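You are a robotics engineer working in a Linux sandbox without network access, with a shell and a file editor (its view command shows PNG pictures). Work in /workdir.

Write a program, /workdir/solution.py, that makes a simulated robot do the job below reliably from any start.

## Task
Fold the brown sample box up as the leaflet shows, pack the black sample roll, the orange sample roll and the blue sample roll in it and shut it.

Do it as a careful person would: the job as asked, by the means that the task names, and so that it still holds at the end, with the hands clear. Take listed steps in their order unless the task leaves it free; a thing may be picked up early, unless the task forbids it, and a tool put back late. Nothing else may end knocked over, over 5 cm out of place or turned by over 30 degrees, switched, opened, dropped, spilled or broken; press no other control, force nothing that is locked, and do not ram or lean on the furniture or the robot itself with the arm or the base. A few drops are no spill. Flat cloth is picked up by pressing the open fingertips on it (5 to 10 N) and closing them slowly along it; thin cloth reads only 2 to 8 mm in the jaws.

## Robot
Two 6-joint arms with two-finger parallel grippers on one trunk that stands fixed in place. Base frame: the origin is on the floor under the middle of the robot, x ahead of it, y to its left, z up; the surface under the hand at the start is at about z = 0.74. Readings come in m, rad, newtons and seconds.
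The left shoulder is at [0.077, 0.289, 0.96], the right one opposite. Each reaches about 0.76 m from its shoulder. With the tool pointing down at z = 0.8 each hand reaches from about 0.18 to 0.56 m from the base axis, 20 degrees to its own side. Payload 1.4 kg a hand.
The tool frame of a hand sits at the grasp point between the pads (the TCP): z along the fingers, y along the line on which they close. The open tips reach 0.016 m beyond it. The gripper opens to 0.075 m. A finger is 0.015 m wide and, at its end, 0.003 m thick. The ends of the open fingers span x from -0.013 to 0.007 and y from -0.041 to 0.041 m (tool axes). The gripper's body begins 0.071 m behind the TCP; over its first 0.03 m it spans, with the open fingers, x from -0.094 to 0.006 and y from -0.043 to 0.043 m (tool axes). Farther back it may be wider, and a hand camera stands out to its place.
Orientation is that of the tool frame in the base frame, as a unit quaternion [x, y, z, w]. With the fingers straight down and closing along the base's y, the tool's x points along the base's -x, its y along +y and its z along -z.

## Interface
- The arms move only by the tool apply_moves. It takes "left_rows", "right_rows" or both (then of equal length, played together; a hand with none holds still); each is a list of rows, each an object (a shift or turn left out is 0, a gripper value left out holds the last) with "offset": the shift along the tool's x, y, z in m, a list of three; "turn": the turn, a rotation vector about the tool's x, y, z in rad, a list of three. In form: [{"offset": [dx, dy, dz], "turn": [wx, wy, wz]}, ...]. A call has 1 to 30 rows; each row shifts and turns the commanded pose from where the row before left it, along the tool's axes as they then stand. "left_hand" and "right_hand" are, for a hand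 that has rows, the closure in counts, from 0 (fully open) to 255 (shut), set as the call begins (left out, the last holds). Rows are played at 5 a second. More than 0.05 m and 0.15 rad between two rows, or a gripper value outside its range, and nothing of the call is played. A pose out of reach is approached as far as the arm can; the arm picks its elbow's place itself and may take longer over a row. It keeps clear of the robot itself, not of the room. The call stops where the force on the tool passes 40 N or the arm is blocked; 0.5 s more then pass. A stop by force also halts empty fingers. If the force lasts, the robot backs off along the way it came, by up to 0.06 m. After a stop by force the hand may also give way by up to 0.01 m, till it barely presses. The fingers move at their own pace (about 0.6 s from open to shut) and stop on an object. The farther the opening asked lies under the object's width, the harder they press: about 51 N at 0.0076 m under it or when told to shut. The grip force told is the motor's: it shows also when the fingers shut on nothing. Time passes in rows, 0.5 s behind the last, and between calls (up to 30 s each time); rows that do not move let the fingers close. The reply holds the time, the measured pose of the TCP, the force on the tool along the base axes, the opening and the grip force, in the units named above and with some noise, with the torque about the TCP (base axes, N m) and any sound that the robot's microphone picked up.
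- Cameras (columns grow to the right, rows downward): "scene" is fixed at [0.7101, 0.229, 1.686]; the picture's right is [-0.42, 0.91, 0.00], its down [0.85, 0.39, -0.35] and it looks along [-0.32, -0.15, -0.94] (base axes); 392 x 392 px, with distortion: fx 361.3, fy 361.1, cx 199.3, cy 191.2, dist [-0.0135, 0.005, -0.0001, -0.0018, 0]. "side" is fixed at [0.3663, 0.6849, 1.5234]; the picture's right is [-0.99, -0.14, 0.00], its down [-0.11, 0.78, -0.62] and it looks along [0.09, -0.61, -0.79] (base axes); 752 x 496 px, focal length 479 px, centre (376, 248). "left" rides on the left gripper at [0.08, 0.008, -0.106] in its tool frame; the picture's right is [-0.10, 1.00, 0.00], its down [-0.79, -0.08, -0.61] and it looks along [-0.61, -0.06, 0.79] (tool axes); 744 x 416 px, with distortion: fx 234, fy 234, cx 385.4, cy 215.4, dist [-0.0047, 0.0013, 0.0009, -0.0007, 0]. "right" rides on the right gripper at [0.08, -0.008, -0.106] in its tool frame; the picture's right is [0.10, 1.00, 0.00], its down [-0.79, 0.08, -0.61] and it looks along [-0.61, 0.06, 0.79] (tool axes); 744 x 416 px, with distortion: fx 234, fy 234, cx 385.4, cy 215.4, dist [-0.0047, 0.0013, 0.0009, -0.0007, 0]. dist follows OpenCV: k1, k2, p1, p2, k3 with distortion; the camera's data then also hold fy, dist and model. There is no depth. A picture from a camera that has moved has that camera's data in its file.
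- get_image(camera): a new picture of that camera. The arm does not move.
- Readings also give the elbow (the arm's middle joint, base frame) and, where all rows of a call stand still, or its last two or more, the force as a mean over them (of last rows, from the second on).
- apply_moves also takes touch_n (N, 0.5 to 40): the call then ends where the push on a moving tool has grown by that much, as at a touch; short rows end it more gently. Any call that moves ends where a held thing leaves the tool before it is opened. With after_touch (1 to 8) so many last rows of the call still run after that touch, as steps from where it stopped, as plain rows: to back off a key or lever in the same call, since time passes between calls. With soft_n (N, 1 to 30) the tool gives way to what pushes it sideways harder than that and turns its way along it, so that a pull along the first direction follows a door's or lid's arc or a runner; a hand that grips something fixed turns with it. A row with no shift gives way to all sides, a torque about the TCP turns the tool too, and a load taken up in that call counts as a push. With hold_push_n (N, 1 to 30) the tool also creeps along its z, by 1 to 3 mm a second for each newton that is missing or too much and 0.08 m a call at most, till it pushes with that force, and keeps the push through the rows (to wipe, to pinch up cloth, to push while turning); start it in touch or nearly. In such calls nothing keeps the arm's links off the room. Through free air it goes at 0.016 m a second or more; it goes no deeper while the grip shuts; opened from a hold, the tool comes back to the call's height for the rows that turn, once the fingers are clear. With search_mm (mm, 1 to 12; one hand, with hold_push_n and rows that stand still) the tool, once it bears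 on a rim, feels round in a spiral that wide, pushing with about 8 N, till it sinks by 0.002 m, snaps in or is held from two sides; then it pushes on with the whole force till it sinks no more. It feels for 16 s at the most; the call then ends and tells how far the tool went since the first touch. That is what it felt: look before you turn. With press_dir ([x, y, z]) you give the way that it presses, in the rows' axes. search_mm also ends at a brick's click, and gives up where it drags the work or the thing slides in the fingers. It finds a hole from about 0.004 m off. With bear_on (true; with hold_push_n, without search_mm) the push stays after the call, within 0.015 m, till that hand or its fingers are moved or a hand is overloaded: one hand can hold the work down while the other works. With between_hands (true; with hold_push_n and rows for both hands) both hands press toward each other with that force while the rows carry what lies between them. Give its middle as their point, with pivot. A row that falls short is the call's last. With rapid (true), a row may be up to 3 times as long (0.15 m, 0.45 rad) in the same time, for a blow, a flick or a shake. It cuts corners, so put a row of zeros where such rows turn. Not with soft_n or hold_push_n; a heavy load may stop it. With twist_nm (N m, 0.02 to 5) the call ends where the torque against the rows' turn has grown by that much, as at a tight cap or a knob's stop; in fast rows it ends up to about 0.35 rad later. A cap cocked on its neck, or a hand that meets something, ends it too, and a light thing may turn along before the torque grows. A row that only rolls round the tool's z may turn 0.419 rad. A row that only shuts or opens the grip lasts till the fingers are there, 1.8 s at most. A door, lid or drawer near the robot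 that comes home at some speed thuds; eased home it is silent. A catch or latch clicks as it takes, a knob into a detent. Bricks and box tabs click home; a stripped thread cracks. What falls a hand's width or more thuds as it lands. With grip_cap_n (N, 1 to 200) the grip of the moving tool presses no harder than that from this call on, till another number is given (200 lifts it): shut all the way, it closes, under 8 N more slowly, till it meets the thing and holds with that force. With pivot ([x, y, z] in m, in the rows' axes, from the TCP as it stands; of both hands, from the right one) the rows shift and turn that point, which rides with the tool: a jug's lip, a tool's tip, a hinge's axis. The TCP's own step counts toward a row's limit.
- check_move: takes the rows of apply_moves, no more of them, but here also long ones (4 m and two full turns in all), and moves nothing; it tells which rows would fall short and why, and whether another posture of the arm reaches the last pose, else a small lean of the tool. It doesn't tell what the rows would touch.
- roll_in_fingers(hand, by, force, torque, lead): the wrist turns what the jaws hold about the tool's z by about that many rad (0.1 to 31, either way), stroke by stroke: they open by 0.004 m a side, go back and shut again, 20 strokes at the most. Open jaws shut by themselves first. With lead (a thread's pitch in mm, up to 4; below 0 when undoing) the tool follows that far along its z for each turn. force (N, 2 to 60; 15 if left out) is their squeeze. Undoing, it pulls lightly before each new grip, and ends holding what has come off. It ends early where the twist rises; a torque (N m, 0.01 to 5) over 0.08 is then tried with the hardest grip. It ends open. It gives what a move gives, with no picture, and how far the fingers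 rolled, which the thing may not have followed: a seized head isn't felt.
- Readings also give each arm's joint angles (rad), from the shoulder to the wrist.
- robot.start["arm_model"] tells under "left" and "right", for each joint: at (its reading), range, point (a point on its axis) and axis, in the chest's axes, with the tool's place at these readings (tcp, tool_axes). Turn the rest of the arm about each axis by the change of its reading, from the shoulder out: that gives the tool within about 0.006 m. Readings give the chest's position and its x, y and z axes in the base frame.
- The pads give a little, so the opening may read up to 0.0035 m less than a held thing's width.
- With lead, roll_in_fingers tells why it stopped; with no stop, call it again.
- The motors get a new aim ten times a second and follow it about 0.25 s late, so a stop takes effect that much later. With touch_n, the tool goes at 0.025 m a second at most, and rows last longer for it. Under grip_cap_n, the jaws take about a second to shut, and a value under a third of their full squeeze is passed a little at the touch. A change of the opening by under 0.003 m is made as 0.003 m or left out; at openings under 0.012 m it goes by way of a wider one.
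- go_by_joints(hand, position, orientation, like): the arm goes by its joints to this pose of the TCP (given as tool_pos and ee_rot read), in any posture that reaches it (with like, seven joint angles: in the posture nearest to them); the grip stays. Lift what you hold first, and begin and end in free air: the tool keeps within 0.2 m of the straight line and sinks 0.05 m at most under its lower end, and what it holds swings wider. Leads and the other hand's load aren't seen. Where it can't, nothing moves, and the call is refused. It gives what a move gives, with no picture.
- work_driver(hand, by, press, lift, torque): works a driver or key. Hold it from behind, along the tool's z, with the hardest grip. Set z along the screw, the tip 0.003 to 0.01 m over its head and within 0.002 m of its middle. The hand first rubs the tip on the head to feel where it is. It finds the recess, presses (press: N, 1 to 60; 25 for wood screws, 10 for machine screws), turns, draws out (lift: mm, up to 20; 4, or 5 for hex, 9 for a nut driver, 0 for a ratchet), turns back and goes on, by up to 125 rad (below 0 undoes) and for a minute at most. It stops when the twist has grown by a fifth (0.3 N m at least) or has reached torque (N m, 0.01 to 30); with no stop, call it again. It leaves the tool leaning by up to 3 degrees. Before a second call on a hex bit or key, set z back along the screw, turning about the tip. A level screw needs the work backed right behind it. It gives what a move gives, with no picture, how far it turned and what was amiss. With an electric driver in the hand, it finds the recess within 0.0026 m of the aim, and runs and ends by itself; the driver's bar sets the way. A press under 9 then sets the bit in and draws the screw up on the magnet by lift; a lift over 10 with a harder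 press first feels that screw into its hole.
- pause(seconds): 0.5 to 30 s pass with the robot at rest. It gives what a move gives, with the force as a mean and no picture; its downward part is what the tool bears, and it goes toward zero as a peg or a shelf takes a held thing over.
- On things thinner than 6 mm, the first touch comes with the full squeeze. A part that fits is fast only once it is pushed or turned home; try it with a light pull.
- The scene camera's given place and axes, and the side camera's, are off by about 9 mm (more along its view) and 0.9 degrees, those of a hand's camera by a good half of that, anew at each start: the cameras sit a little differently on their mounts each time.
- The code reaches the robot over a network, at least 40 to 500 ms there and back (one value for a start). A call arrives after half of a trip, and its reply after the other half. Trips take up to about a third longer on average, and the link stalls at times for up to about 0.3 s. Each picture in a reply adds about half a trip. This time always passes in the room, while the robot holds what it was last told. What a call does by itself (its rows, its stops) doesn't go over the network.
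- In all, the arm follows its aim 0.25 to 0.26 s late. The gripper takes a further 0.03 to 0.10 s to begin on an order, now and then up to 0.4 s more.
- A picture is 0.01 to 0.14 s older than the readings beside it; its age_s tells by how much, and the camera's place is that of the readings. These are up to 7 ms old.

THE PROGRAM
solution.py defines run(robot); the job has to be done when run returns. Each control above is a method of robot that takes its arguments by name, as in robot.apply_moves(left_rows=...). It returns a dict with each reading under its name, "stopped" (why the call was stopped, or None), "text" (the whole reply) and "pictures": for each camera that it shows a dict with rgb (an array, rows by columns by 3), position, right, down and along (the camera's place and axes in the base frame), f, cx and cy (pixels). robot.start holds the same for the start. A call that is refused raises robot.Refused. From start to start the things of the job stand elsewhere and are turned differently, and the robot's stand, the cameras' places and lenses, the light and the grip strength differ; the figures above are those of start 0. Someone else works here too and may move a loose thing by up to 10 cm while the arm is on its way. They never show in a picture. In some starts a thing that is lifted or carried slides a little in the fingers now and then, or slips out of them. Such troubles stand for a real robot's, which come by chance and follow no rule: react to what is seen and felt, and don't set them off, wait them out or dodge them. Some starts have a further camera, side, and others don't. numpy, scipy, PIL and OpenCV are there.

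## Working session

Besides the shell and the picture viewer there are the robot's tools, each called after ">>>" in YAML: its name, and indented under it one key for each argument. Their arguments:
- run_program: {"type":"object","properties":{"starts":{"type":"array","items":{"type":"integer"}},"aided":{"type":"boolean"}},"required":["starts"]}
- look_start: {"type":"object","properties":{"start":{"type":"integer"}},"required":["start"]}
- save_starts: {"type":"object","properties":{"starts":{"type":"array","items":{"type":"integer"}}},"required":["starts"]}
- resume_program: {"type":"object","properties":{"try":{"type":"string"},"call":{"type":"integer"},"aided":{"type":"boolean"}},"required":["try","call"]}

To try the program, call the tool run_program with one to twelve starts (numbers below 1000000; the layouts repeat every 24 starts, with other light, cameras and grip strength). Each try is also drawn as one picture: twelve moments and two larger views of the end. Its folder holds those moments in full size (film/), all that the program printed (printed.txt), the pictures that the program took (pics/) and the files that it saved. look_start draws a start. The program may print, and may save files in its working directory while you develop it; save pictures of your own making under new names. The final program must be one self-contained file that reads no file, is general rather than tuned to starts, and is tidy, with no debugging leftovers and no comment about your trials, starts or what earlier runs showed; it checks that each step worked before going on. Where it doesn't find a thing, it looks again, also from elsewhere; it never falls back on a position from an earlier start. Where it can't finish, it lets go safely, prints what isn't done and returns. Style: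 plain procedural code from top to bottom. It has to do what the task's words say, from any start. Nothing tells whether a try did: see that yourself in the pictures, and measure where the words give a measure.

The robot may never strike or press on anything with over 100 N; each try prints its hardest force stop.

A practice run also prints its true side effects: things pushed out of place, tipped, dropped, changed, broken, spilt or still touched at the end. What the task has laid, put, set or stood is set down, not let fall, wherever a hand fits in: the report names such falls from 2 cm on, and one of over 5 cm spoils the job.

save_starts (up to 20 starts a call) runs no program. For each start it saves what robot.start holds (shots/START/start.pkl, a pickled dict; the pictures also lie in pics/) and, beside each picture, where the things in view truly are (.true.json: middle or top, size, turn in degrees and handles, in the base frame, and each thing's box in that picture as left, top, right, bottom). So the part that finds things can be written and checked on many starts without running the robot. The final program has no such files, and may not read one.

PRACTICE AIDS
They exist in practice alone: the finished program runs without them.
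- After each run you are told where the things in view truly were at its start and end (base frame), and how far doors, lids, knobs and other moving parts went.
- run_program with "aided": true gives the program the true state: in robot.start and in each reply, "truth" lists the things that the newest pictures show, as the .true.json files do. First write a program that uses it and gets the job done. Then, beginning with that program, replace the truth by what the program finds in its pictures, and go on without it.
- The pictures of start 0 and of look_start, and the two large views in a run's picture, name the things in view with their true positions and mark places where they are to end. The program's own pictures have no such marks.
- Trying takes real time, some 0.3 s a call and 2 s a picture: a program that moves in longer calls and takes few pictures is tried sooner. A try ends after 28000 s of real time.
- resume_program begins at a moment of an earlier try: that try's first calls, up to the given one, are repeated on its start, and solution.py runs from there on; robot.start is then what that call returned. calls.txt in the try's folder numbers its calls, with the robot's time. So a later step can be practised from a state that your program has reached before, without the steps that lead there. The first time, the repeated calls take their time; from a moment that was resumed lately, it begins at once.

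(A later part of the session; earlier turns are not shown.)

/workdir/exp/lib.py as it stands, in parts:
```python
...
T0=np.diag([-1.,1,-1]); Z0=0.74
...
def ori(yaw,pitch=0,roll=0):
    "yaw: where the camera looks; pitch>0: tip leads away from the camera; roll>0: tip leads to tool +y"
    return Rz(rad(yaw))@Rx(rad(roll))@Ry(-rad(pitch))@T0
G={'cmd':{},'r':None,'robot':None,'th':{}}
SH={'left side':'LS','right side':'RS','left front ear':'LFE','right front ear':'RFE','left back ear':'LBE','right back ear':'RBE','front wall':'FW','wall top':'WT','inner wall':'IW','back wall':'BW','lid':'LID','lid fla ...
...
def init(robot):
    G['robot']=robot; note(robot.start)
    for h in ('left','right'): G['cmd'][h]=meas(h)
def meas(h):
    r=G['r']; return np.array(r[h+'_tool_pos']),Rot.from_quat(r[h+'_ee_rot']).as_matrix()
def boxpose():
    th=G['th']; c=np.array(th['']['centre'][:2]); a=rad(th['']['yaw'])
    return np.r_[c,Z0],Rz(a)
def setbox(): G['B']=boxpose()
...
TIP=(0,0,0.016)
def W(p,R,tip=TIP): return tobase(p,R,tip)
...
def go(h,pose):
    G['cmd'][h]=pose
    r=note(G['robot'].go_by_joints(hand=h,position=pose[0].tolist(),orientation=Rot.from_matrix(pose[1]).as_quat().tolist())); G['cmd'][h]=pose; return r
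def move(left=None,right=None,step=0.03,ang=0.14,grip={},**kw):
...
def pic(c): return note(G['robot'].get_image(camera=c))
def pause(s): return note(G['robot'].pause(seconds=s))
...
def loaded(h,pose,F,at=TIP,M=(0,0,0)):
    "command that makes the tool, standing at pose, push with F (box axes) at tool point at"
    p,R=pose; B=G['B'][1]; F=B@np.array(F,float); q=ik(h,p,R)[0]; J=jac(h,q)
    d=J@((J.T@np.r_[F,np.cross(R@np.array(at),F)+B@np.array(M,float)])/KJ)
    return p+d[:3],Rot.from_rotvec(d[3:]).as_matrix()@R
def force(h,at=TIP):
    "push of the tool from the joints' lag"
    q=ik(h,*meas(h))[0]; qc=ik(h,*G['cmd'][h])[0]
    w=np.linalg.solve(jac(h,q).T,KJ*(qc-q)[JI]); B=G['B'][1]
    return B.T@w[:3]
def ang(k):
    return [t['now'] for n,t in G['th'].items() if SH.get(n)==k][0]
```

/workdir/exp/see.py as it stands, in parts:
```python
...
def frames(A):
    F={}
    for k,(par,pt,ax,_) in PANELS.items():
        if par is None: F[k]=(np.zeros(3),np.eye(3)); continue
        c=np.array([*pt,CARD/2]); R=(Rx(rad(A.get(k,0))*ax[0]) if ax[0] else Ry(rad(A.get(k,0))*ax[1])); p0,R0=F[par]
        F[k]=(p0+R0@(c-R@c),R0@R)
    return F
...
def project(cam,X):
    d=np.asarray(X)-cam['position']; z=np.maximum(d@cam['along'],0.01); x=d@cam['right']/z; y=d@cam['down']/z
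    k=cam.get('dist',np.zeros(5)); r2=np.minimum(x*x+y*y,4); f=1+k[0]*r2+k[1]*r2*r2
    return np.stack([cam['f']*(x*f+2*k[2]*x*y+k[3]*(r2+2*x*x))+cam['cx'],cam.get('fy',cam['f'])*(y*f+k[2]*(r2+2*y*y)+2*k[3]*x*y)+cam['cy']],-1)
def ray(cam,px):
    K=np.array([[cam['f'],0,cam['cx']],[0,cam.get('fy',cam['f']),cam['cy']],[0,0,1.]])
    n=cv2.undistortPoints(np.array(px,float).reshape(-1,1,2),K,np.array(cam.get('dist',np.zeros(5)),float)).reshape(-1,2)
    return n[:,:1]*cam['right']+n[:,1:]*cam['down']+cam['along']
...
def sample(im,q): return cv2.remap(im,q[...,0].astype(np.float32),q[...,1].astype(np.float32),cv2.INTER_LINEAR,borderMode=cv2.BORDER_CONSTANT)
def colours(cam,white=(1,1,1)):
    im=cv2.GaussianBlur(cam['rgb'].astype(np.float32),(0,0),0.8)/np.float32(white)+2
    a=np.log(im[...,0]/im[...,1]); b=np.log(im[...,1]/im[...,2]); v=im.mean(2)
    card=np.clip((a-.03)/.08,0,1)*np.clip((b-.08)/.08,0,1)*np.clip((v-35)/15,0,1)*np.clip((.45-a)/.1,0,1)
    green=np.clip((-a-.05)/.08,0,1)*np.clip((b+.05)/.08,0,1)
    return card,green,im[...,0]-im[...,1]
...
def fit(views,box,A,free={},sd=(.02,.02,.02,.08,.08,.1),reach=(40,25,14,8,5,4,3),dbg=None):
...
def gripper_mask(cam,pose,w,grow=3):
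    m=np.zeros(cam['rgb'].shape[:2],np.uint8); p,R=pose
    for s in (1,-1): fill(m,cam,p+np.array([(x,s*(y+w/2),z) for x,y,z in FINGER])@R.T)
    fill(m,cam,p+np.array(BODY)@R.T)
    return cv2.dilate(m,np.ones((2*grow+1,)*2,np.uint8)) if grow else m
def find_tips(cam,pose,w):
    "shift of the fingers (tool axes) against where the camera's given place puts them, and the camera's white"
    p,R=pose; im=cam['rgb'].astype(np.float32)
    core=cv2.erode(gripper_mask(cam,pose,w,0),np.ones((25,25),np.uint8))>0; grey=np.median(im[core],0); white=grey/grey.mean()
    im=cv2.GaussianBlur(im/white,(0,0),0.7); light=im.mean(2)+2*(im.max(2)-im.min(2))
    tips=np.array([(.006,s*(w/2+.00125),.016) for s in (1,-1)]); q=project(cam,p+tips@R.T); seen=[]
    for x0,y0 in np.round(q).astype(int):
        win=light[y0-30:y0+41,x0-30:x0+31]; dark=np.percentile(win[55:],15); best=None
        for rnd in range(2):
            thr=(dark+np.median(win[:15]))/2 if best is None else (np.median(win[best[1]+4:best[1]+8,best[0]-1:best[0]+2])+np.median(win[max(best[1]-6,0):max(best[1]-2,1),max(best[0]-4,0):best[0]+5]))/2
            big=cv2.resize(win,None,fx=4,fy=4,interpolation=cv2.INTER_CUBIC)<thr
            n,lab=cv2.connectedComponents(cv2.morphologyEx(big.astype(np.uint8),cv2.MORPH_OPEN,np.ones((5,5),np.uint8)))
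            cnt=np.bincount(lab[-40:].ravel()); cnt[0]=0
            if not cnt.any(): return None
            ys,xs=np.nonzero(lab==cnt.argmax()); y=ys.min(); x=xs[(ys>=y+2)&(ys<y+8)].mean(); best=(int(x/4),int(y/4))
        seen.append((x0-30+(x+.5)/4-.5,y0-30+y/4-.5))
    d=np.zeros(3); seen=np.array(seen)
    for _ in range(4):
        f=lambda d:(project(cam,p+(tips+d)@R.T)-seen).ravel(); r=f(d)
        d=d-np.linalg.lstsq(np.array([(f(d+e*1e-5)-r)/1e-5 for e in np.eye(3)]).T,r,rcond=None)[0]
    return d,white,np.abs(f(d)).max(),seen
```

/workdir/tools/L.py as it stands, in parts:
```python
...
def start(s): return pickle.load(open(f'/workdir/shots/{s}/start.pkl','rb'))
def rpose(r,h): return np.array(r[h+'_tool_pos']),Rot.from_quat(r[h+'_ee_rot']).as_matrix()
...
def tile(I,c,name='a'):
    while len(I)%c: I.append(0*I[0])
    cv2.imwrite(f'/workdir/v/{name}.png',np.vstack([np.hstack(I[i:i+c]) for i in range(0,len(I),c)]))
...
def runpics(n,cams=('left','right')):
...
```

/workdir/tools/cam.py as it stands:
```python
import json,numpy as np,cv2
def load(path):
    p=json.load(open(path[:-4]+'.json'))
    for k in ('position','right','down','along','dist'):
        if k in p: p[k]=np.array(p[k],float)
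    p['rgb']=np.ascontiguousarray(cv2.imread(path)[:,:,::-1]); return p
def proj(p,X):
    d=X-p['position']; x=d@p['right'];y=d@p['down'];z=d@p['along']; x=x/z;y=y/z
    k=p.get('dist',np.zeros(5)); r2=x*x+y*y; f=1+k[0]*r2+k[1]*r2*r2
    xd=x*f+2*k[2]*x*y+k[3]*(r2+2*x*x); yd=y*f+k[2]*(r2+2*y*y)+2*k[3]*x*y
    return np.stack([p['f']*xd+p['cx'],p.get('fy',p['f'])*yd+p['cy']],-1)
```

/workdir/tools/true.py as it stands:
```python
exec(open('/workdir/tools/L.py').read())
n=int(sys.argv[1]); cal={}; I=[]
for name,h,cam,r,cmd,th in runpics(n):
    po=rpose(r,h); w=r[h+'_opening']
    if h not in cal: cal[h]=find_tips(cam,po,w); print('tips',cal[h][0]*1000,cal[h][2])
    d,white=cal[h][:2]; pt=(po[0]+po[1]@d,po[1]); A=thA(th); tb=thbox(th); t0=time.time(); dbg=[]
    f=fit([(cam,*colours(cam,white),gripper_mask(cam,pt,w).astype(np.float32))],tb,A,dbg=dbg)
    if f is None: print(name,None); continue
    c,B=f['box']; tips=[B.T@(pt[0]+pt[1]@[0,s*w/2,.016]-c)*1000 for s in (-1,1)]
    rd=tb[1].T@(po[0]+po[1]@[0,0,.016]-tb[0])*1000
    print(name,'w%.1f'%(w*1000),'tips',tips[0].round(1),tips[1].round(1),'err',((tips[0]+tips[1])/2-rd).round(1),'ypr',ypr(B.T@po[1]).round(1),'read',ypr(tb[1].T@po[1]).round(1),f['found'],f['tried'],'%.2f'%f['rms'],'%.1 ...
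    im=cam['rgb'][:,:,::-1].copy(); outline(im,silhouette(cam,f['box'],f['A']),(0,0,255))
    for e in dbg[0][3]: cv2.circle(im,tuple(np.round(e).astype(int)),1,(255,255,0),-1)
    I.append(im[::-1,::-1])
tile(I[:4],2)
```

View /workdir/v/a.png

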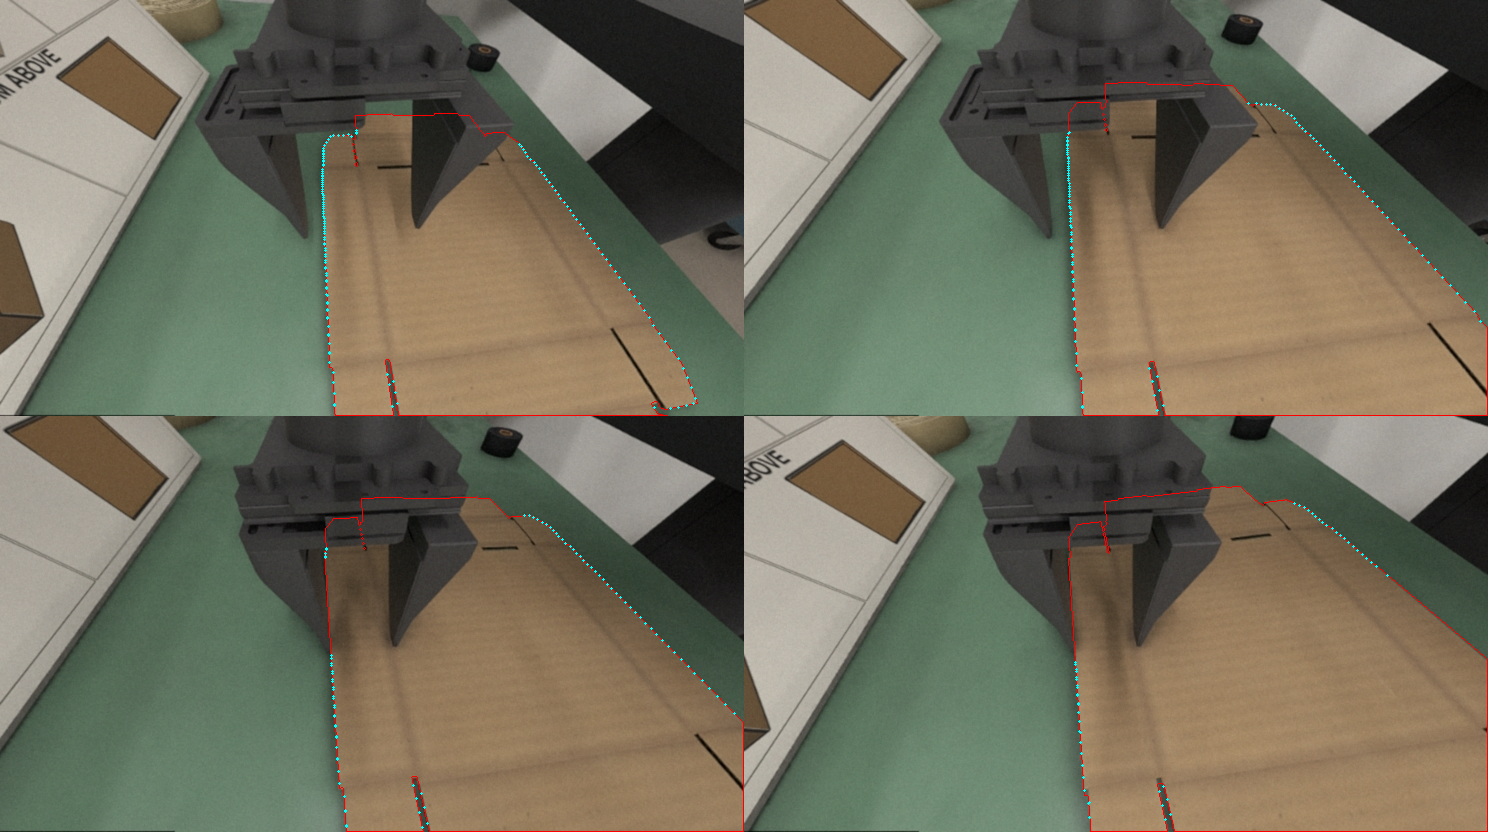

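```bash
cd /workdir
sed -i 's/(w\/2+.00125)/(w\/2+.0018)/' exp/see.py
cat > exp/hand.py <<'E'

G['Bh']={}; G['cal']={}; G['A']={}
def ypr(R):
    M=R@T0; return np.degrees([np.arctan2(-M[0,1],M[1,1]),-np.arctan2(-M[2,0],M[2,2]),np.arcsin(M[2,1])])
def truthA(): return {SH[k]:t['now'] for k,t in G['th'].items() if k in SH}
def look(h,free={},say=True):
    r=pic(h); cam=r['pictures'][h]; po=meas(h); w=r[h+'_opening']
    if h not in G['cal']:
        c=find_tips(cam,po,w); print('tips',h,c[0]*1000,c[2])
        if c[2]<1.5: G['cal'][h]=c
    d,white=G['cal'][h][:2] if h in G['cal'] else c[:2]
    f=fit([(cam,*colours(cam,white),gripper_mask(cam,(po[0]+po[1]@d,po[1]),w).astype(np.float32))],boxpose(),truthA(),free)
    if f is None: print('no fit'); return
    G['Bh'][h]=f['box']
    if say: print('   see',h[0],'w%.1f'%(w*1000),*[(tipat(h,(0,s*w/2,.016))*1000).round(1) for s in (-1,1)],ypr(f['box'][1].T@po[1]).round(1),f['found'],f['tried'],{k:round(f['A'][k],1) for k in free})
    return f
def dtip(h): return G['cal'][h][0] if h in G['cal'] else np.zeros(3)
def tipat(h,tip=TIP):
    c,B=G['Bh'].get(h,G['B']); p,R=meas(h); return B.T@(p+R@(np.array(tip)+dtip(h))-c)
def H(h,p,R,tip=TIP,F=None,at=None):
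    c,B=G['Bh'].get(h,G['B']); R=B@R; pose=(c+B@np.array(p,float)-R@(np.array(tip,float)+dtip(h)),R)
    return pose if F is None else loaded(h,pose,F,tip if at is None else at)
def mv(h,w,**kw): return move(**{h:w},**kw)
def counts(w): return int(np.clip(round(255*(1-w/0.075)),0,255))
def hold(h,v,n=3,**kw): return move(**{h:[G['cmd'][h]]*n},grip={h:v},**kw)
def op(h): return G['r'][h+'_opening']
def calibrate(h,yaw=0):
    setbox(); go(h,W((0,0.0,0.08),ori(yaw,20 if h=='right' else 0))); look(h)
E
cat > exp/e3.py <<'E'
def run(robot):
    init(robot); setbox(); h='left'; r0,P,S=2,20,12
    go('right',(np.array([0.3,-0.3,0.95]),T0)); calibrate(h)
    w=0.075; tip=(0,w/2,0.016); R=ori(0,0,r0); u=-0.097
    mv(h,H(h,(u,-0.066,0.03),R,tip)); look(h)
    mv(h,H(h,(u,-0.066,0.008),R,tip))
    mv(h,H(h,(u,-0.066,0.003),R,tip,(0,0,-P),(0,0.02,0.016)),step=0.005); look(h)
    for k,A in enumerate((10,18,25,32,40,48,55)):
        hold(h,255,5,grip_cap_n=S); w=op(h); print('sq',w)
        tip=(0,w/2,0.016)
        if k==0: look(h); p0=tipat(h,tip); p0[2]=0.003
        mv(h,H(h,p0,ori(0,0,r0-A),tip,(0,0,-P)),ang=0.1); w=op(h); print('a%d w%.1f'%(A,w*1000),ang('LFE'),ang('LS'))
        if w<0.025: break
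        hold(h,0,2); print('open',ang('LFE')); pause(2); print(ang('LFE'))
        mv(h,H(h,p0,ori(0,0,r0),(0,0.0375,0.016),(0,0,-P),(0,0.02,0.016))); print('back',ang('LFE'))
    look(h)
E
cat > mk <<'E'
#!/bin/sh
cat exp/lib.py exp/see.py exp/hand.py exp/$1.py > solution.py; python -m py_compile solution.py
E
chmod +x mk; ./mk e3
```

```text
(no output)
```

>>> run_program:
  starts: [16]
  aided: true

```text
start 16: the program crashed; ended at 2 s after 3 calls; force stops 0; side effects: none; picture: runs/023_start16/film.png
truly, at the start (base frame, m): brown sample box middle [0.401, 0.112, 0.741], turned 2.0 degrees; black sample roll middle [0.259, -0.205, 0.752], turned -180.0 degrees; brown sample box inside top [0.401, 0.114, 0.743], turned 2.0 degrees; orange sample roll middle [0.545, -0.114, 0.752], turned 149.0 degrees; blue sample roll middle [0.496, -0.197, 0.752], turned -14.0 degrees; brown sample box left side middle [0.301, 0.109, 0.741], turned to 0.0 degrees (shut 90.0, open 0.0); brown sample box left front ear middle [0.305, 0.003, 0.741], turned to 0.0 degrees (shut 90.0, open 0.0); brown sample box left back ear middle [0.298, 0.214, 0.741], turned to 0.0 degrees (shut 90.0, open 0.0); brown sample box front wall middle [0.405, 0.007, 0.741], turned to -0.0 degrees (shut 90.0, open 0.0); brown sample box inner wall middle [0.406, -0.038, 0.741], turned to 0.0 degrees (shut 90.0, open 0.0); brown sample box wall top middle [0.406, -0.016, 0.741], turned to 0.0 degrees (shut 90.0, open 0.0); brown sample box back wall middle [0.398, 0.218, 0.741], turned to -0.0 degrees (shut 90.0, open 0.0); brown sample box right side middle [0.502, 0.116, 0.741], turned to 0.0 degrees (shut 90.0, open 0.0); brown sample box right front ear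 middle [0.505, 0.009, 0.741], turned to 0.0 degrees (shut 90.0, open 0.0); brown sample box left lid wing middle [0.303, 0.318, 0.741], turned to 0.0 degrees (shut 90.0, open 0.0); brown sample box right back ear middle [0.498, 0.221, 0.741], turned to 0.0 degrees (shut 90.0, open 0.0)
truly, at the end (base frame, m): brown sample box middle [0.401, 0.112, 0.741], turned 2.0 degrees; black sample roll middle [0.259, -0.205, 0.752], turned -180.0 degrees; brown sample box inside top [0.401, 0.114, 0.743], turned 2.0 degrees; orange sample roll middle [0.545, -0.114, 0.752], turned 149.0 degrees; blue sample roll middle [0.496, -0.197, 0.752], turned -14.0 degrees; brown sample box back wall middle [0.398, 0.218, 0.741], turned to -0.0 degrees (shut 90.0, open 0.0); brown sample box left side middle [0.301, 0.109, 0.741], turned to 0.0 degrees (shut 90.0, open 0.0); brown sample box right side middle [0.502, 0.116, 0.741], turned to 0.0 degrees (shut 90.0, open 0.0); brown sample box front wall middle [0.405, 0.007, 0.741], turned to -0.0 degrees (shut 90.0, open 0.0); brown sample box wall top middle [0.406, -0.016, 0.741], turned to 0.0 degrees (shut 90.0, open 0.0); brown sample box left back ear middle [0.298, 0.214, 0.741], turned to 0.0 degrees (shut 90.0, open 0.0); brown sample box right back ear middle [0.498, 0.221, 0.741], turned to 0.0 degrees (shut 90.0, open 0.0); brown sample box left front ear middle [0.305, 0.003, 0.741], turned to 0.0 degrees (shut 90.0, open 0.0); brown sample box right front ear middle [0.505, 0.009, 0.741], turned to 0.0 degrees (shut 90.0, open 0.0); brown sample box inner wall middle [0.406, -0.038, 0.741], turned to 0.0 degrees (shut 90.0, open 0.0); brown sample box lid middle [0.395, 0.319, 0.741], turned to 0.0 degrees (shut 90.0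, open 0.0)
truly, parts that move: brown sample box left side turns from 90 (shut) to 0 (open) degrees: 0 at the start, 0 to 0 on the way, 0 at the end; brown sample box left front ear turns from 90 (shut) to 0 (open) degrees: 0 at the start, 0 to 0 on the way, 0 at the end; brown sample box left back ear turns from 90 (shut) to 0 (open) degrees: 0 at the start, 0 to 0 on the way, 0 at the end; brown sample box front wall turns from 90 (shut) to 0 (open) degrees: -0 at the start, -0 to -0 on the way, -0 at the end; brown sample box inner wall turns from 90 (shut) to 0 (open) degrees: 0 at the start, 0 to 0 on the way, 0 at the end; brown sample box wall top turns from 90 (shut) to 0 (open) degrees: 0 at the start, 0 to 0 on the way, 0 at the end; brown sample box back wall turns from 90 (shut) to 0 (open) degrees: -0 at the start, -0 to -0 on the way, -0 at the end; brown sample box right side turns from 90 (shut) to 0 (open) degrees: 0 at the start, 0 to 0 on the way, 0 at the end
Traceback (most recent call last):
  File "solution.py", line 296, in run
    go('right',(np.array([0.3,-0.3,0.95]),T0)); calibrate(h)
                                                ~~~~~~~~~^^^
  File "solution.py", line 293, in calibrate
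    setbox(); go(h,W((0,0.0,0.08),ori(yaw,20 if h=='right' else 0))); look(h)
                                                                      ~~~~^^^
  File "solution.py", line 272, in look
    r=pic(h); cam=r['pictures'][h]; po=meas(h); w=r[h+'_opening']
                                                  ~^^^^^^^^^^^^^^
KeyError: 'left_opening'
```

```bash
cd /workdir; python - <<'E'
s=open('exp/hand.py').read()
s=s.replace("r=pic(h); cam=r['pictures'][h]; po=meas(h); w=r[h+'_opening']","cam=pic(h)['pictures'][h]; po=toolof(h,cam); w=op(h)")
s+='''def camframe(c): return np.array(c['position']),np.array([c['right'],c['down'],c['along']]).T
def toolof(h,cam):
    s=G['robot'].start; p0,C0=camframe(s['pictures'][h]); p,C=camframe(cam); T=Rot.from_matrix(C@C0.T).as_matrix()
    return p+T@(np.array(s[h+'_tool_pos'])-p0),T@Rot.from_quat(s[h+'_ee_rot']).as_matrix()
'''
open('exp/hand.py','w').write(s)
E
./mk e3
```

```text
(no output)
```

>>> run_program:
  starts: [16]
  aided: true

```text
start 16: the program ran to its end; ended at 71 s after 32 calls; force stops 0; side effects: sample box left side is still touched; sample box left front ear is still touched; picture: runs/024_start16/film.png
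truly, at the start (base frame, m): brown sample box middle [0.401, 0.112, 0.741], turned 2.0 degrees; black sample roll middle [0.259, -0.205, 0.752], turned -180.0 degrees; brown sample box inside top [0.401, 0.114, 0.743], turned 2.0 degrees; orange sample roll middle [0.545, -0.114, 0.752], turned 149.0 degrees; blue sample roll middle [0.496, -0.197, 0.752], turned -14.0 degrees; brown sample box left side middle [0.301, 0.109, 0.741], turned to 0.0 degrees (shut 90.0, open 0.0); brown sample box left front ear middle [0.305, 0.003, 0.741], turned to 0.0 degrees (shut 90.0, open 0.0); brown sample box left back ear middle [0.298, 0.214, 0.741], turned to 0.0 degrees (shut 90.0, open 0.0); brown sample box front wall middle [0.405, 0.007, 0.741], turned to -0.0 degrees (shut 90.0, open 0.0); brown sample box inner wall middle [0.406, -0.038, 0.741], turned to 0.0 degrees (shut 90.0, open 0.0); brown sample box wall top middle [0.406, -0.016, 0.741], turned to 0.0 degrees (shut 90.0, open 0.0); brown sample box back wall middle [0.398, 0.218, 0.741], turned to -0.0 degrees (shut 90.0, open 0.0); brown sample box right side middle [0.502, 0.116, 0.741], turned to 0.0 degrees (shut 90.0, open 0.0); brown sample box right front ear middle [0.505, 0.009, 0.741], turned to 0.0 degrees (shut 90.0, open 0.0); brown sample box left lid wing middle [0.303, 0.318, 0.741], turned to 0.0 degrees (shut 90.0, open 0.0); brown sample box right back ear middle [0.498, 0.221, 0.741], turned to 0.0 degrees (shut 90.0, open 0.0)
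truly, at the end (base frame, m): brown sample box middle [0.402, 0.103, 0.742], turned 2.0 degrees; black sample roll middle [0.259, -0.205, 0.752], turned -180.0 degrees; brown sample box inside top [0.402, 0.105, 0.743], turned 2.0 degrees; orange sample roll middle [0.545, -0.114, 0.752], turned 149.0 degrees; blue sample roll middle [0.496, -0.197, 0.752], turned -14.0 degrees; brown sample box left front ear middle [0.306, 0.03, 0.761], turned to 127.3 degrees (shut 90.0, open 0.0); brown sample box left side middle [0.302, 0.099, 0.742], turned to 2.2 degrees (shut 90.0, open 0.0); brown sample box front wall middle [0.407, -0.003, 0.742], turned to 0.0 degrees (shut 90.0, open 0.0); brown sample box wall top middle [0.408, -0.025, 0.742], turned to -0.0 degrees (shut 90.0, open 0.0); brown sample box inner wall middle [0.409, -0.047, 0.742], turned to -0.0 degrees (shut 90.0, open 0.0); brown sample box left back ear middle [0.298, 0.204, 0.742], turned to 0.0 degrees (shut 90.0, open 0.0); brown sample box right front ear middle [0.507, 0.001, 0.742], turned to 0.0 degrees (shut 90.0, open 0.0); brown sample box back wall middle [0.398, 0.209, 0.742], turned to 0.0 degrees (shut 90.0, open 0.0); brown sample box right side middle [0.503, 0.107, 0.742], turned to -0.0 degrees (shut 90.0, open 0.0); brown sample box right back ear middle [0.498, 0.212, 0.742], turned to 0.0 degrees (shut 90.0, open 0.0); brown sample box left lid wing middle [0.302, 0.308, 0.742], turned to 0.0 degrees (shut 90.0, open 0.0)
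truly, parts that move: brown sample box left side turns from 90 (shut) to 0 (open) degrees: 0 at the start, 0 to 2.2 on the way, 2.2 at the end; brown sample box left front ear turns from 90 (shut) to 0 (open) degrees: 0 at the start, 0 to 127.3 on the way, 127.3 at the end; brown sample box left back ear turns from 90 (shut) to 0 (open) degrees: 0 at the start, 0 to 0 on the way, 0 at the end; brown sample box front wall turns from 90 (shut) to 0 (open) degrees: -0 at the start, -0 to -0 on the way, 0 at the end; brown sample box inner wall turns from 90 (shut) to 0 (open) degrees: 0 at the start, 0 to 0 on the way, -0 at the end; brown sample box wall top turns from 90 (shut) to 0 (open) degrees: 0 at the start, 0 to 0 on the way, -0 at the end; brown sample box back wall turns from 90 (shut) to 0 (open) degrees: -0 at the start, -0 to -0 on the way, 0 at the end; brown sample box right side turns from 90 (shut) to 0 (open) degrees: 0 at the start, 0 to 0 on the way, -0 at the end
tips left [ 2.2053 -3.8492  5.5975] 0.23700644330170917
   see l w75.1 [ -3.7 -31.3  78.6] [-2.2 43.7 81.9] [-1.1 -2.2  2.5] 166 216 {}
   see l w75.1 [ -92.1 -142.1   32.9] [-91.7 -67.1  36.1] [-0.2  1.2  2.3] 117 129 {}
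   see l w74.5 [ -93.9 -140.5    4.7] [-93.3 -66.1   7.2] [-0.5 -0.2  1.9] 101 105 {}
sq 0.0667
   see l w66.7 [ -93.7 -133.7    3.8] [-93.1 -67.1   6.4] [-0.5 -0.   2.2] 98 102 {}
a10 w63.5 12.1 -0.0
open 0.0
0.0
back 0.0
sq 0.0612
a18 w36.5 0.5 0.0
open 0.5
0.5
back 0.5
sq 0.0609
a25 w58.3 35.0 0.0
open 13.0
13.0
back 13.0
sq 0.0592
a32 w51.9 56.6 0.0
open 24.8
24.8
back 24.8
sq 0.0041
a40 w3.2 127.3 2.2
   see l w3.2 [-91.7 -83.7   8.9] [-91.8 -81.3   6.8] [  2.4  -2.7 -41.9] 49 57 {}
```

```bash
cd /workdir; cat > /tmp/c.py <<'E'
exec(open('/workdir/tools/L.py').read())
st=start(16); cam=st['pictures']['left']; po=rpose(st,'left'); print(po[1].T@(cam['position']-po[0])*1000,po[1].T@cam['along'],find_tips(cam,po,.0751)[::2],find_tips(cam,po,.0751)[3].ravel())
I=[]
for n in (19,20,22,24):
  for name,h,cam,r,cmd,th in list(runpics(n))[:3]:
    po=rpose(r,h); w=r[h+'_opening']; c=find_tips(cam,po,w)
    print(n,name,w,(po[1].T@(cam['position']-po[0])*1000).round(1),po[1].T@cam['along'],(c[0]*1000).round(1),round(c[2],2),c[3].ravel().round(1))
    im=cv2.resize(cam['rgb'][150:220,290:470,::-1],None,fx=3,fy=3,interpolation=cv2.INTER_CUBIC)
    for q in c[3]: cv2.circle(im,tuple(np.round((q-[290,150]+.5)*3).astype(int)),1,(0,0,255),-1)
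    I.append(im)
tile(I,3)
E
python /tmp/c.py
```

```text
[  79.9699    6.8675 -106.1659] [-0.6096 -0.058   0.7906] (array([ 0.0162, -0.0074, -0.0058]), np.float64(13.009300287198869)) [443.0491 176.5    298.2719 163.5   ]
19 003_left 0.0699 [  78.7    6.8 -105.9] [-0.609  -0.06    0.7909] [-2.  -3.3 11. ] 0.44 [438.5 176.5 325.5 187. ]
19 007_left 0.0696 [  78.8    7.  -106.5] [-0.6089 -0.06    0.7911] [-1.4 -2.8 10. ] 0.24 [438.9 176.2 325.9 186.5]
19 010_left 0.0696 [  80.     8.7 -105.4] [-0.61    0.0012  0.7924] [-29.9   2.8  73.3] 18.12 [413.1 155.5 337.9 198.5]
20 003_left 0.0751 [  78.4    7.2 -106.1] [-0.6107 -0.059   0.7897] [-2.5 -2.6 10.5] 0.37 [442.8 176.2 321.7 187.2]
20 009_left 0.0586 [  78.8    7.4 -106.4] [-0.6088 -0.0584  0.7911] [ 5.9 -1.7 13.1] 12.47 [429.4 152.5 334.1 185.8]
20 014_left 0.0377 [  78.6    5.7 -106.5] [-0.6054 -0.0596  0.7937] [ 24.5   4.4 -25.6] 11.0 [437.9 154.5 349.  184.2]
22 004_left 0.0751 [  80.1    7.4 -106.7] [-0.6084 -0.0591  0.7915] [11.7 -5.   3. ] 12.59 [443.  176.5 308.6 163.5]
22 008_left 0.0748 [  80.     7.6 -106.4] [-0.6075 -0.0632  0.7919] [ -7.9 -11.6  49.1] 6.72 [422.2 169.  323.6 164.5]
22 012_left 0.0 [  80.2    7.  -106.3] [-0.6091 -0.0604  0.7907] [-4247.3 -1311.9  8577.8] 11.44 [359.9 175.5 359.5 159.5]
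24 003_left 0.0751 [  80.1    7.2 -106.4] [-0.6088 -0.0581  0.7911] [ 2.4 -3.6  5.4] 0.2 [443.  176.5 317.1 186.8]
24 005_left 0.0751 [  78.5    8.  -105.9] [-0.6088 -0.0588  0.7912] [-4.3  1.6 31.6] 11.79 [442.9 176.5 332.2 162.5]
24 009_left 0.0667 [  79.7    8.  -106.4] [-0.6076 -0.0615  0.7919] [-15.4  -9.6  68.5] 4.28 [416.3 165.  336.4 163.5]
```

View /workdir/v/a.png

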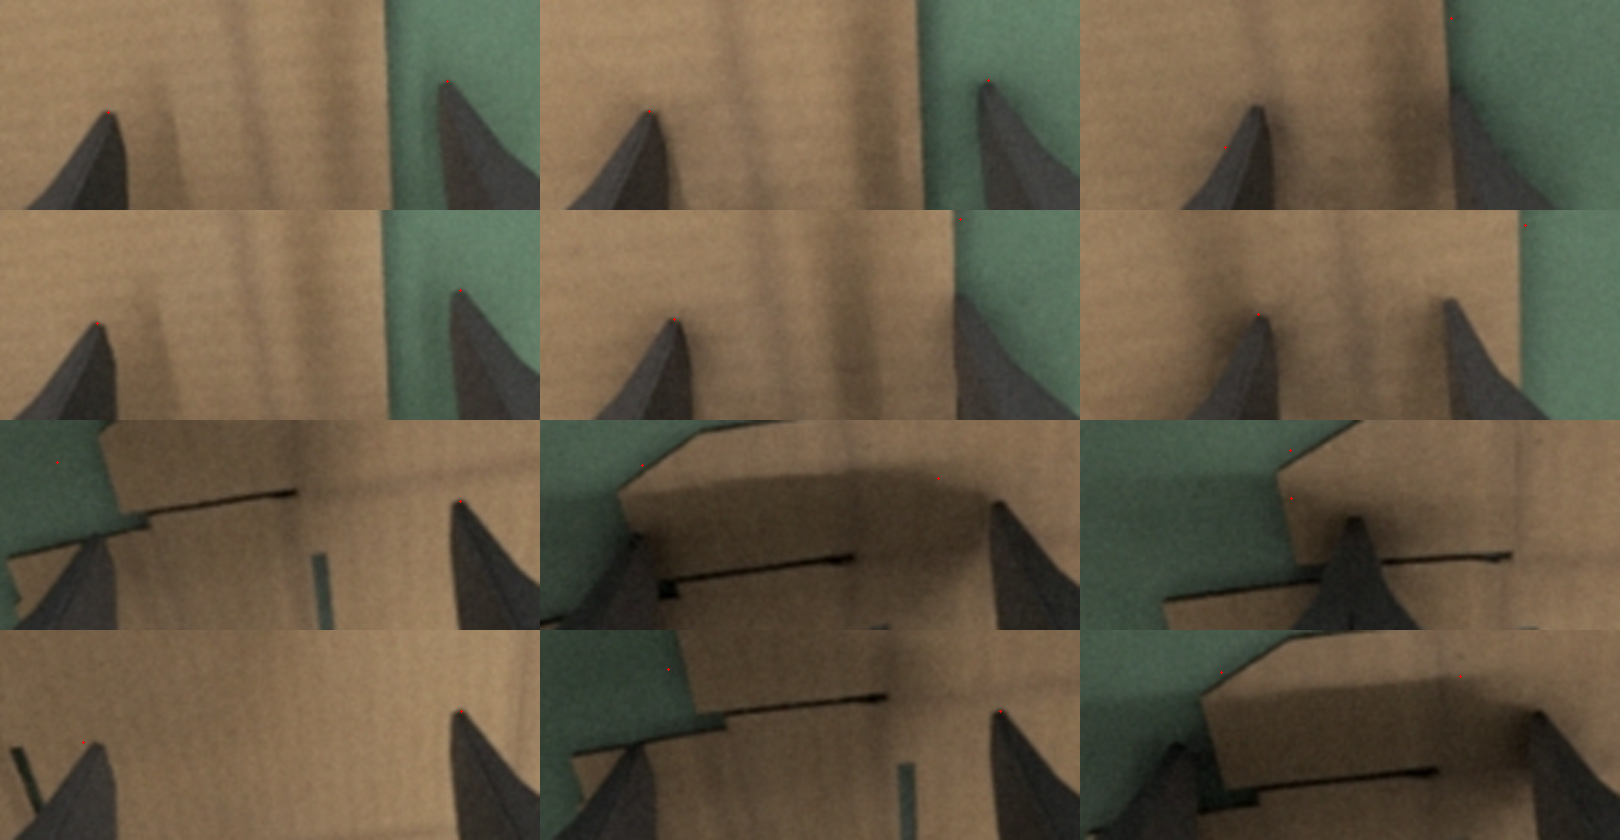

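```bash
cd /workdir
cat > /tmp/c.py <<'E'
exec(open('/workdir/tools/L.py').read())
name,h,cam,r,cmd,th=list(runpics(24))[0]; w=.075
def nominal(cam,h):
    s=1 if h=='left' else -1
    C0=Rot.from_matrix(np.array([[-.1*s,1,0],[-.79,-.08*s,-.61],[-.609,-.06*s,.791]]).T).as_matrix()
    C=np.array([cam['right'],cam['down'],cam['along']]).T; R=C@C0.T
    return cam['position']-R@[.08,.008*s,-.106],R
po=nominal(cam,h)
im=cam['rgb'].astype(np.float32); f=cv2.GaussianBlur(im[...,0]-im[...,2]+.5*im.mean(2),(0,0),.6)
tips=np.array([(.006,s*(w/2+.0018),.016) for s in (1,-1)]); seen=np.array([[443,176.4],[321.7,187]]); d=np.zeros(3)
p,R=po
for _ in range(4):
    g=lambda d:(project(cam,p+(tips+d)@R.T)-seen).ravel(); r=g(d)
    d=d-np.linalg.lstsq(np.array([(g(d+e*1e-5)-r)/1e-5 for e in np.eye(3)]).T,r,rcond=None)[0]
print(d*1000,g(d)); p=p+R@d; o=R.T@(cam['position']-p)
for s,(x0,y0) in zip((1,-1),seen):
    xc=x0
    for y in range(int(y0)+2,int(y0)+75,3):
        row=f[y]; lo=hi=int(round(xc)); thr=(row[lo]+np.median(f[int(y0)-8,int(x0)-8:int(x0)+8]))/2
        while row[lo]<thr: lo-=1
        while row[hi]<thr: hi+=1
        a=lo+(row[lo]-thr)/(row[lo]-row[lo+1]); b=hi-(row[hi]-thr)/(row[hi]-row[hi-1]); xc=(a+b)/2
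        inn,out=(a,b) if s==1 else (b,a)
        ri,ro=ray(cam,[(inn,y),(out,y)])@R
        pi=o+ri*(s*w/2-o[1])/ri[1]; pq=o+ro*(.006-o[0])/ro[0]
        print(s,y,'inner x,z',(pi[[0,2]]*1000).round(1),'outer y,z',(np.array([s*pq[1]-w/2,pq[2]])*1000).round(1))
print({(start(s)['pictures'][c]['f'],start(s)['pictures'][c]['cx'],start(s)['pictures'][c]['rgb'].shape) for s in range(40) for c in ('left','right')})
for h in ('left','right'):
    T=np.array([np.r_[rpose(start(s),h)[1].T@(start(s)['pictures'][h]['position']-rpose(start(s),h)[0])*1000,rpose(start(s),h)[1].T@start(s)['pictures'][h]['along'],rpose(start(s),h)[1].T@start(s)['pictures'][h]['right']] for s in range(40)]); print(T.mean(0),T.std(0))
E
python /tmp/c.py
```

```text
[-0.2123 -1.9081 10.5615] [-0.0047 -0.0538  0.0049  0.0555]
1 178 inner x,z [ 5.3 15.4] outer y,z [ 3.  13.6]
1 181 inner x,z [ 2.7 16.3] outer y,z [3.5 9.7]
1 184 inner x,z [ 0.7 15.8] outer y,z [4.3 5.9]
1 187 inner x,z [-1.6 15.8] outer y,z [4.9 2.3]
1 190 inner x,z [-3.7 15.5] outer y,z [ 5.5 -1.1]
1 193 inner x,z [-5.4 14.5] outer y,z [ 6.1 -4.4]
1 196 inner x,z [-6.9 13.2] outer y,z [ 6.8 -7.7]
1 199 inner x,z [-8.6 12.2] outer y,z [  7.4 -10.7]
1 202 inner x,z [-9.7 10.3] outer y,z [  8.3 -13.7]
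1 205 inner x,z [-11.    8.7] outer y,z [  9.5 -16.7]
1 208 inner x,z [-12.6   7.6] outer y,z [ 10.7 -19.5]
1 211 inner x,z [-13.7   5.7] outer y,z [ 11.9 -22.3]
1 214 inner x,z [-15.5   4.9] outer y,z [ 13.3 -24.9]
1 217 inner x,z [-17.2   3.8] outer y,z [ 13.9 -27.4]
1 220 inner x,z [-17.8   1.5] outer y,z [ 14.8 -29.8]
1 223 inner x,z [-18.8  -0.3] outer y,z [ 27.5 -33.6]Traceback (most recent call last):
  File "/tmp/c.py", line 21, in <module>
    while row[hi]<thr: hi+=1
          ~~~^^^^
IndexError: index 744 is out of bounds for axis 0 with size 744
```

```bash
cd /workdir; python - <<'E'
s=open('exp/see.py').read()
s=s[:s.index('def find_tips')]+'''MOUNT={h:(np.array([.08,.008*s,-.106]),Rot.from_matrix(np.array([[-.1*s,1,0],[-.79,-.08*s,-.61],[-.609,-.06*s,.791]]).T).as_matrix()) for h,s in (('left',1),('right',-1))}
def toolof(h,cam):
    R=Rot.from_matrix(np.array([cam['right'],cam['down'],cam['along']]).T@MOUNT[h][1].T).as_matrix()
    return cam['position']-R@MOUNT[h][0],R
def find_tips(cam,pose,w):
    "shift of the fingers (tool axes) against where the camera's given place puts them, and the camera's white"
    p,R=pose; im=cam['rgb'].astype(np.float32)
    core=cv2.erode(gripper_mask(cam,pose,w,0),np.ones((25,25),np.uint8))>0; grey=np.median(im[core],0); white=grey/grey.mean()
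    im=cv2.GaussianBlur(im/white,(0,0),0.6); light=im.mean(2)+(im.max(2)-im.min(2)); logl=np.log(light+5)
    edge=[((.006,.00255+.181*t,.016-t),(0,.181,-1),(0,1,0)) for t in np.arange(.002,.026,.0015)]+[((x,0,.0159),(1,0,0),(0,-1,0)) for x in np.arange(-.0035,.0045,.001)]
    edge+=[((-.0045-t,0,.016-t),(1,0,1),(0,-1,0)) for t in np.arange(.002,.014,.0015)]+[((.006,y,.016),(0,1,0),(1,0,1)) for y in (.001,.0013,.0016)]
    X,D,O=[np.vstack([np.array([e[k] for e in edge])*[1,s,1]+(k==0)*np.array([0,s*w/2,0]) for s in (1,-1)]) for k in range(3)]
    to_px=lambda X:project(cam,p+X@R.T)
    q=to_px(X); n=(to_px(X+D*1e-3)-q)[:,::-1]*[1,-1]; n/=np.linalg.norm(n,axis=1)[:,None]; n*=np.sign(((to_px(X+O*1e-3)-q)*n).sum(1))[:,None]
    grid=np.stack(np.meshgrid(*[np.arange(-.015,.0151,.0012)]*3),-1).reshape(-1,1,3); q=to_px(X[::2]+grid)
    d=grid[np.clip(sample(logl,q+2*n[::2])-sample(logl,q-2*n[::2]),-.5,.5).mean(1).argmax(),0]
    for L in (4,2.5,2):
        q=to_px(X+d); o=np.arange(-L-1,L+1.01,.25); g=sample(light,q[:,None]+o[:,None]*n[:,None]); g=np.maximum(g[:,8:]-g[:,:-8],0)
        g=np.maximum(g-.6*g.max(1)[:,None],0)+1e-9; r=(g*o[4:-4]).sum(1)/g.sum(1)
        J=np.array([((to_px(X+d+e*1e-4)-q)*n).sum(1)/1e-4 for e in np.eye(3)]).T; step=np.zeros(3)
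        for _ in range(4): wt=1/np.sqrt(1+((r-J@step)/.4)**2); step=np.linalg.lstsq(J*wt[:,None],r*wt,rcond=None)[0]
        d=d+step
    return d,white,float(np.percentile(np.abs(r-J@step),80))
'''
open('exp/see.py','w').write(s)
s=open('exp/hand.py').read(); s=s[:s.index('def camframe')].replace('c[2]<1.5','c[2]<0.6'); open('exp/hand.py','w').write(s)
s=open('tools/true.py').read().replace("po=rpose(r,h)","po=toolof(h,cam)"); open('tools/true.py','w').write(s)
E
cat > /tmp/c.py <<'E'
exec(open('/workdir/tools/L.py').read())
for n in (19,20,22,24):
  for name,h,cam,r,cmd,th in list(runpics(n))[:3]:
    c=find_tips(cam,toolof(h,cam),r[h+'_opening']); print(n,name,(c[0]*1000).round(1),round(c[2],2))
D=[]
for s in range(40):
    st=start(s)
    for h in ('left','right'):
        cam=st['pictures'][h]; c=find_tips(cam,toolof(h,cam),st[h+'_opening']); D.append(np.r_[c[0]*1000,c[2]])
D=np.array(D); print(D[:,3].round(1)); print(D.mean(0),D.std(0),np.abs(D).max(0))
print({(start(s)['pictures'][c]['f'],start(s)['pictures'][c]['cx'],start(s)['pictures'][c]['rgb'].shape) for s in range(40) for c in ('left','right')})
for h in ('left','right'):
    T=np.array([np.r_[rpose(start(s),h)[1].T@(start(s)['pictures'][h]['position']-rpose(start(s),h)[0])*1000,rpose(start(s),h)[1].T@start(s)['pictures'][h]['along'],rpose(start(s),h)[1].T@start(s)['pictures'][h]['right']] for s in range(40)]); print(T.mean(0),T.std(0))
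E
python /tmp/c.py; python tools/true.py 20 | head -4;python tools/true.py 24
```

```text
19 003_left [ 0.  -2.1 10.4] 0.28
19 007_left [-0.  -2.  11.2] 0.42
19 010_left [ 1.7 13.5  7.4] 1.14
20 003_left [-0.1 -2.1 10.6] 0.17
20 009_left [ 0.2 -2.  10.1] 0.29
20 014_left [ 0.1 -2.1 10.1] 0.25
22 004_left [-0.1 -2.1 10.4] 0.17
22 008_left [-0.1 -2.1 10.4] 0.46
22 012_left [ 5.7 -2.4  0.6] 1.72
24 003_left [-0.1 -2.1 10.3] 0.16
24 005_left [-0.2 -2.1 10.4] 0.29
24 009_left [ 7.3 -1.1 -2.8] 1.44
[0.1 0.2 0.1 0.2 0.4 0.3 0.2 0.8 0.3 0.3 0.3 0.6 0.8 0.3 0.3 0.3 0.2 0.3 0.4 0.5 0.3 0.2 0.4 0.4 0.1 0.4 0.3 0.5 0.3 0.4 0.4 0.3 0.1 0.2 0.2 0.2 0.2 0.2 0.2 0.2 0.4 0.2 0.5 0.4 0.2 0.2 0.3 0.5 0.3
 0.2 0.6 0.2 0.3 0.3 0.2 0.8 0.2 0.2 0.3 0.2 0.2 0.2 0.3 0.3 0.4 0.2 0.3 0.4 0.4 0.3 0.4 0.2 0.3 0.5 0.4 0.6 0.1 0.4 0.4 0.2]
[ 0.1267 -0.8907  0.2325  0.3176] [4.16   3.0383 5.1078 0.1492] [ 8.6214  7.1147 14.3854  0.8255]
{(234.0, 385.4, (416, 744, 3))}
[  79.5876    7.5909 -106.2972   -0.6093   -0.0594    0.7907   -0.0972    0.9953   -0.0002] [0.6211 0.6081 0.1977 0.0007 0.0009 0.0005 0.0012 0.0001 0.0011]
[  79.3782   -7.9121 -105.5444   -0.609     0.06      0.7909    0.0976    0.9952   -0.0004] [0.518  0.5036 0.2325 0.0009 0.001  0.0007 0.0009 0.0001 0.0012]
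tips [-0.1223 -2.1399 10.5953] 0.17380746273884623
003_left w75.1 tips [55.9  5.3 53.9] [131.    4.2  51.2] err [2.9 8.  0. ] ypr [-90.8  -2.1  -2.1] read [-89.7   0.4  -0.6] 153 164 0.18 0.1s
009_left w58.6 tips [60.6  6.3  3.4] [119.1   5.3   0.7] err [3.4 8.6 5.1] ypr [-91.   -3.8  -2.7] read [-89.5  -0.9  -1.1] 82 97 0.19 0.1s
014_left w37.7 tips [61.6  5.8  5.1] [98.6  4.5 12.4] err [7.9 9.5 8.1] ypr [-92.   -3.3  11.2] read [-90.1  -0.4  11.6] 54 58 0.11 0.1s
tips [-0.1192 -2.0959 10.2668] 0.16313825164704948
003_left w75.1 tips [ -1.2 -29.9  74.5] [-0.  45.1 77.8] err [ 1.5  7.7 -0.2] ypr [-0.9 -2.1  2.5] read [ 0.3 -0.6 -0. ] 167 215 0.35 0.1s
005_left w75.1 tips [ -87.8 -140.1   28.5] [-87.8 -65.1  31.5] err [ 2.8 11.9 -1.6] ypr [0.  1.3 2.3] read [ 1.5  1.5 -1. ] 112 127 0.42 0.1s
009_left w66.7 tips [ -91.1 -135.9   -0. ] [-90.9 -69.2   2.2] err [ 5.4  9.4 -0.9] ypr [-0.2  0.   1.9] read [ 1.1 -0.2 -1.1] 98 101 0.27 0.1s
012_left w4.1 tips [ -91.2 -102.     1.4] [-91.1 -97.9   1.6] err [ 7.3  6.4 -0.5] ypr [-0.3  0.   2.1] read [ 1. -0. -1.] 90 119 0.21 0.1s
042_left w3.2 tips [-89.3 -85.5   4.9] [-89.4 -83.2   2.8] err [ 8.1  0.4 -0.2] ypr [  2.7  -2.8 -41.9] read [  4.   -3.3 -42.7] 51 58 0.17 0.1s
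```

```bash
cd /workdir; cat > exp/e3.py <<'E'
def run(robot):
    init(robot); setbox(); h='left'
    go('right',(np.array([0.3,-0.3,0.95]),T0)); calibrate(h,-90)
    for P,S,u0 in ((26,10,0.052),(28,22,0.052),(28,22,0.072)):
        setbox(); w=0.127-u0; hold(h,counts(w),2,grip_cap_n=200); tip=(0,-w/2,0.016); r0=-3; R=ori(-90,0,r0)
        mv(h,H(h,(u0,0,0.03),R,tip)); look(h,say=False)
        mv(h,H(h,(u0,0,0.008),R,tip))
        mv(h,H(h,(u0,0,-0.002),R,tip,(0,0,-P),(0,-0.01,0.016)),step=0.005); look(h)
        hold(h,255,5,grip_cap_n=S); w0=w=op(h); look(h)
        tip=(0,-w/2,0.016); p0=tipat(h,tip); p0[2]=0.003; Bh=G['Bh'][h]
        for A in np.arange(2,24,1.5):
            G['Bh'][h]=Bh
            r=mv(h,H(h,p0,ori(-90,0,r0+A),tip,(0,0,-P))); w=op(h)
            f=look(h,say=False); o,Rw=frames(truthA())['RS']
            print('A%.1f w%.1f g%.1f RS%.1f'%(A,w*1000,r['left_grasp_force'],ang('RS')),'roll %.1f'%ypr(f['box'][1].T@meas(h)[1])[2],'inner',(tipat(h,(0,-w/2,.016))*1000).round(1)[::2],'outer in wall',(Rw.T@(tipat(h,(0,w/2,.016))-o)*1000).round(1)[::2],'F',force(h).round(0))
            if w<w0-0.005: break
        p,R=meas(h); mv(h,(p+[0,0,0.04],R)); hold(h,0,2); print(ang('RS'))
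E
./mk e3
```

```text
(no output)
```

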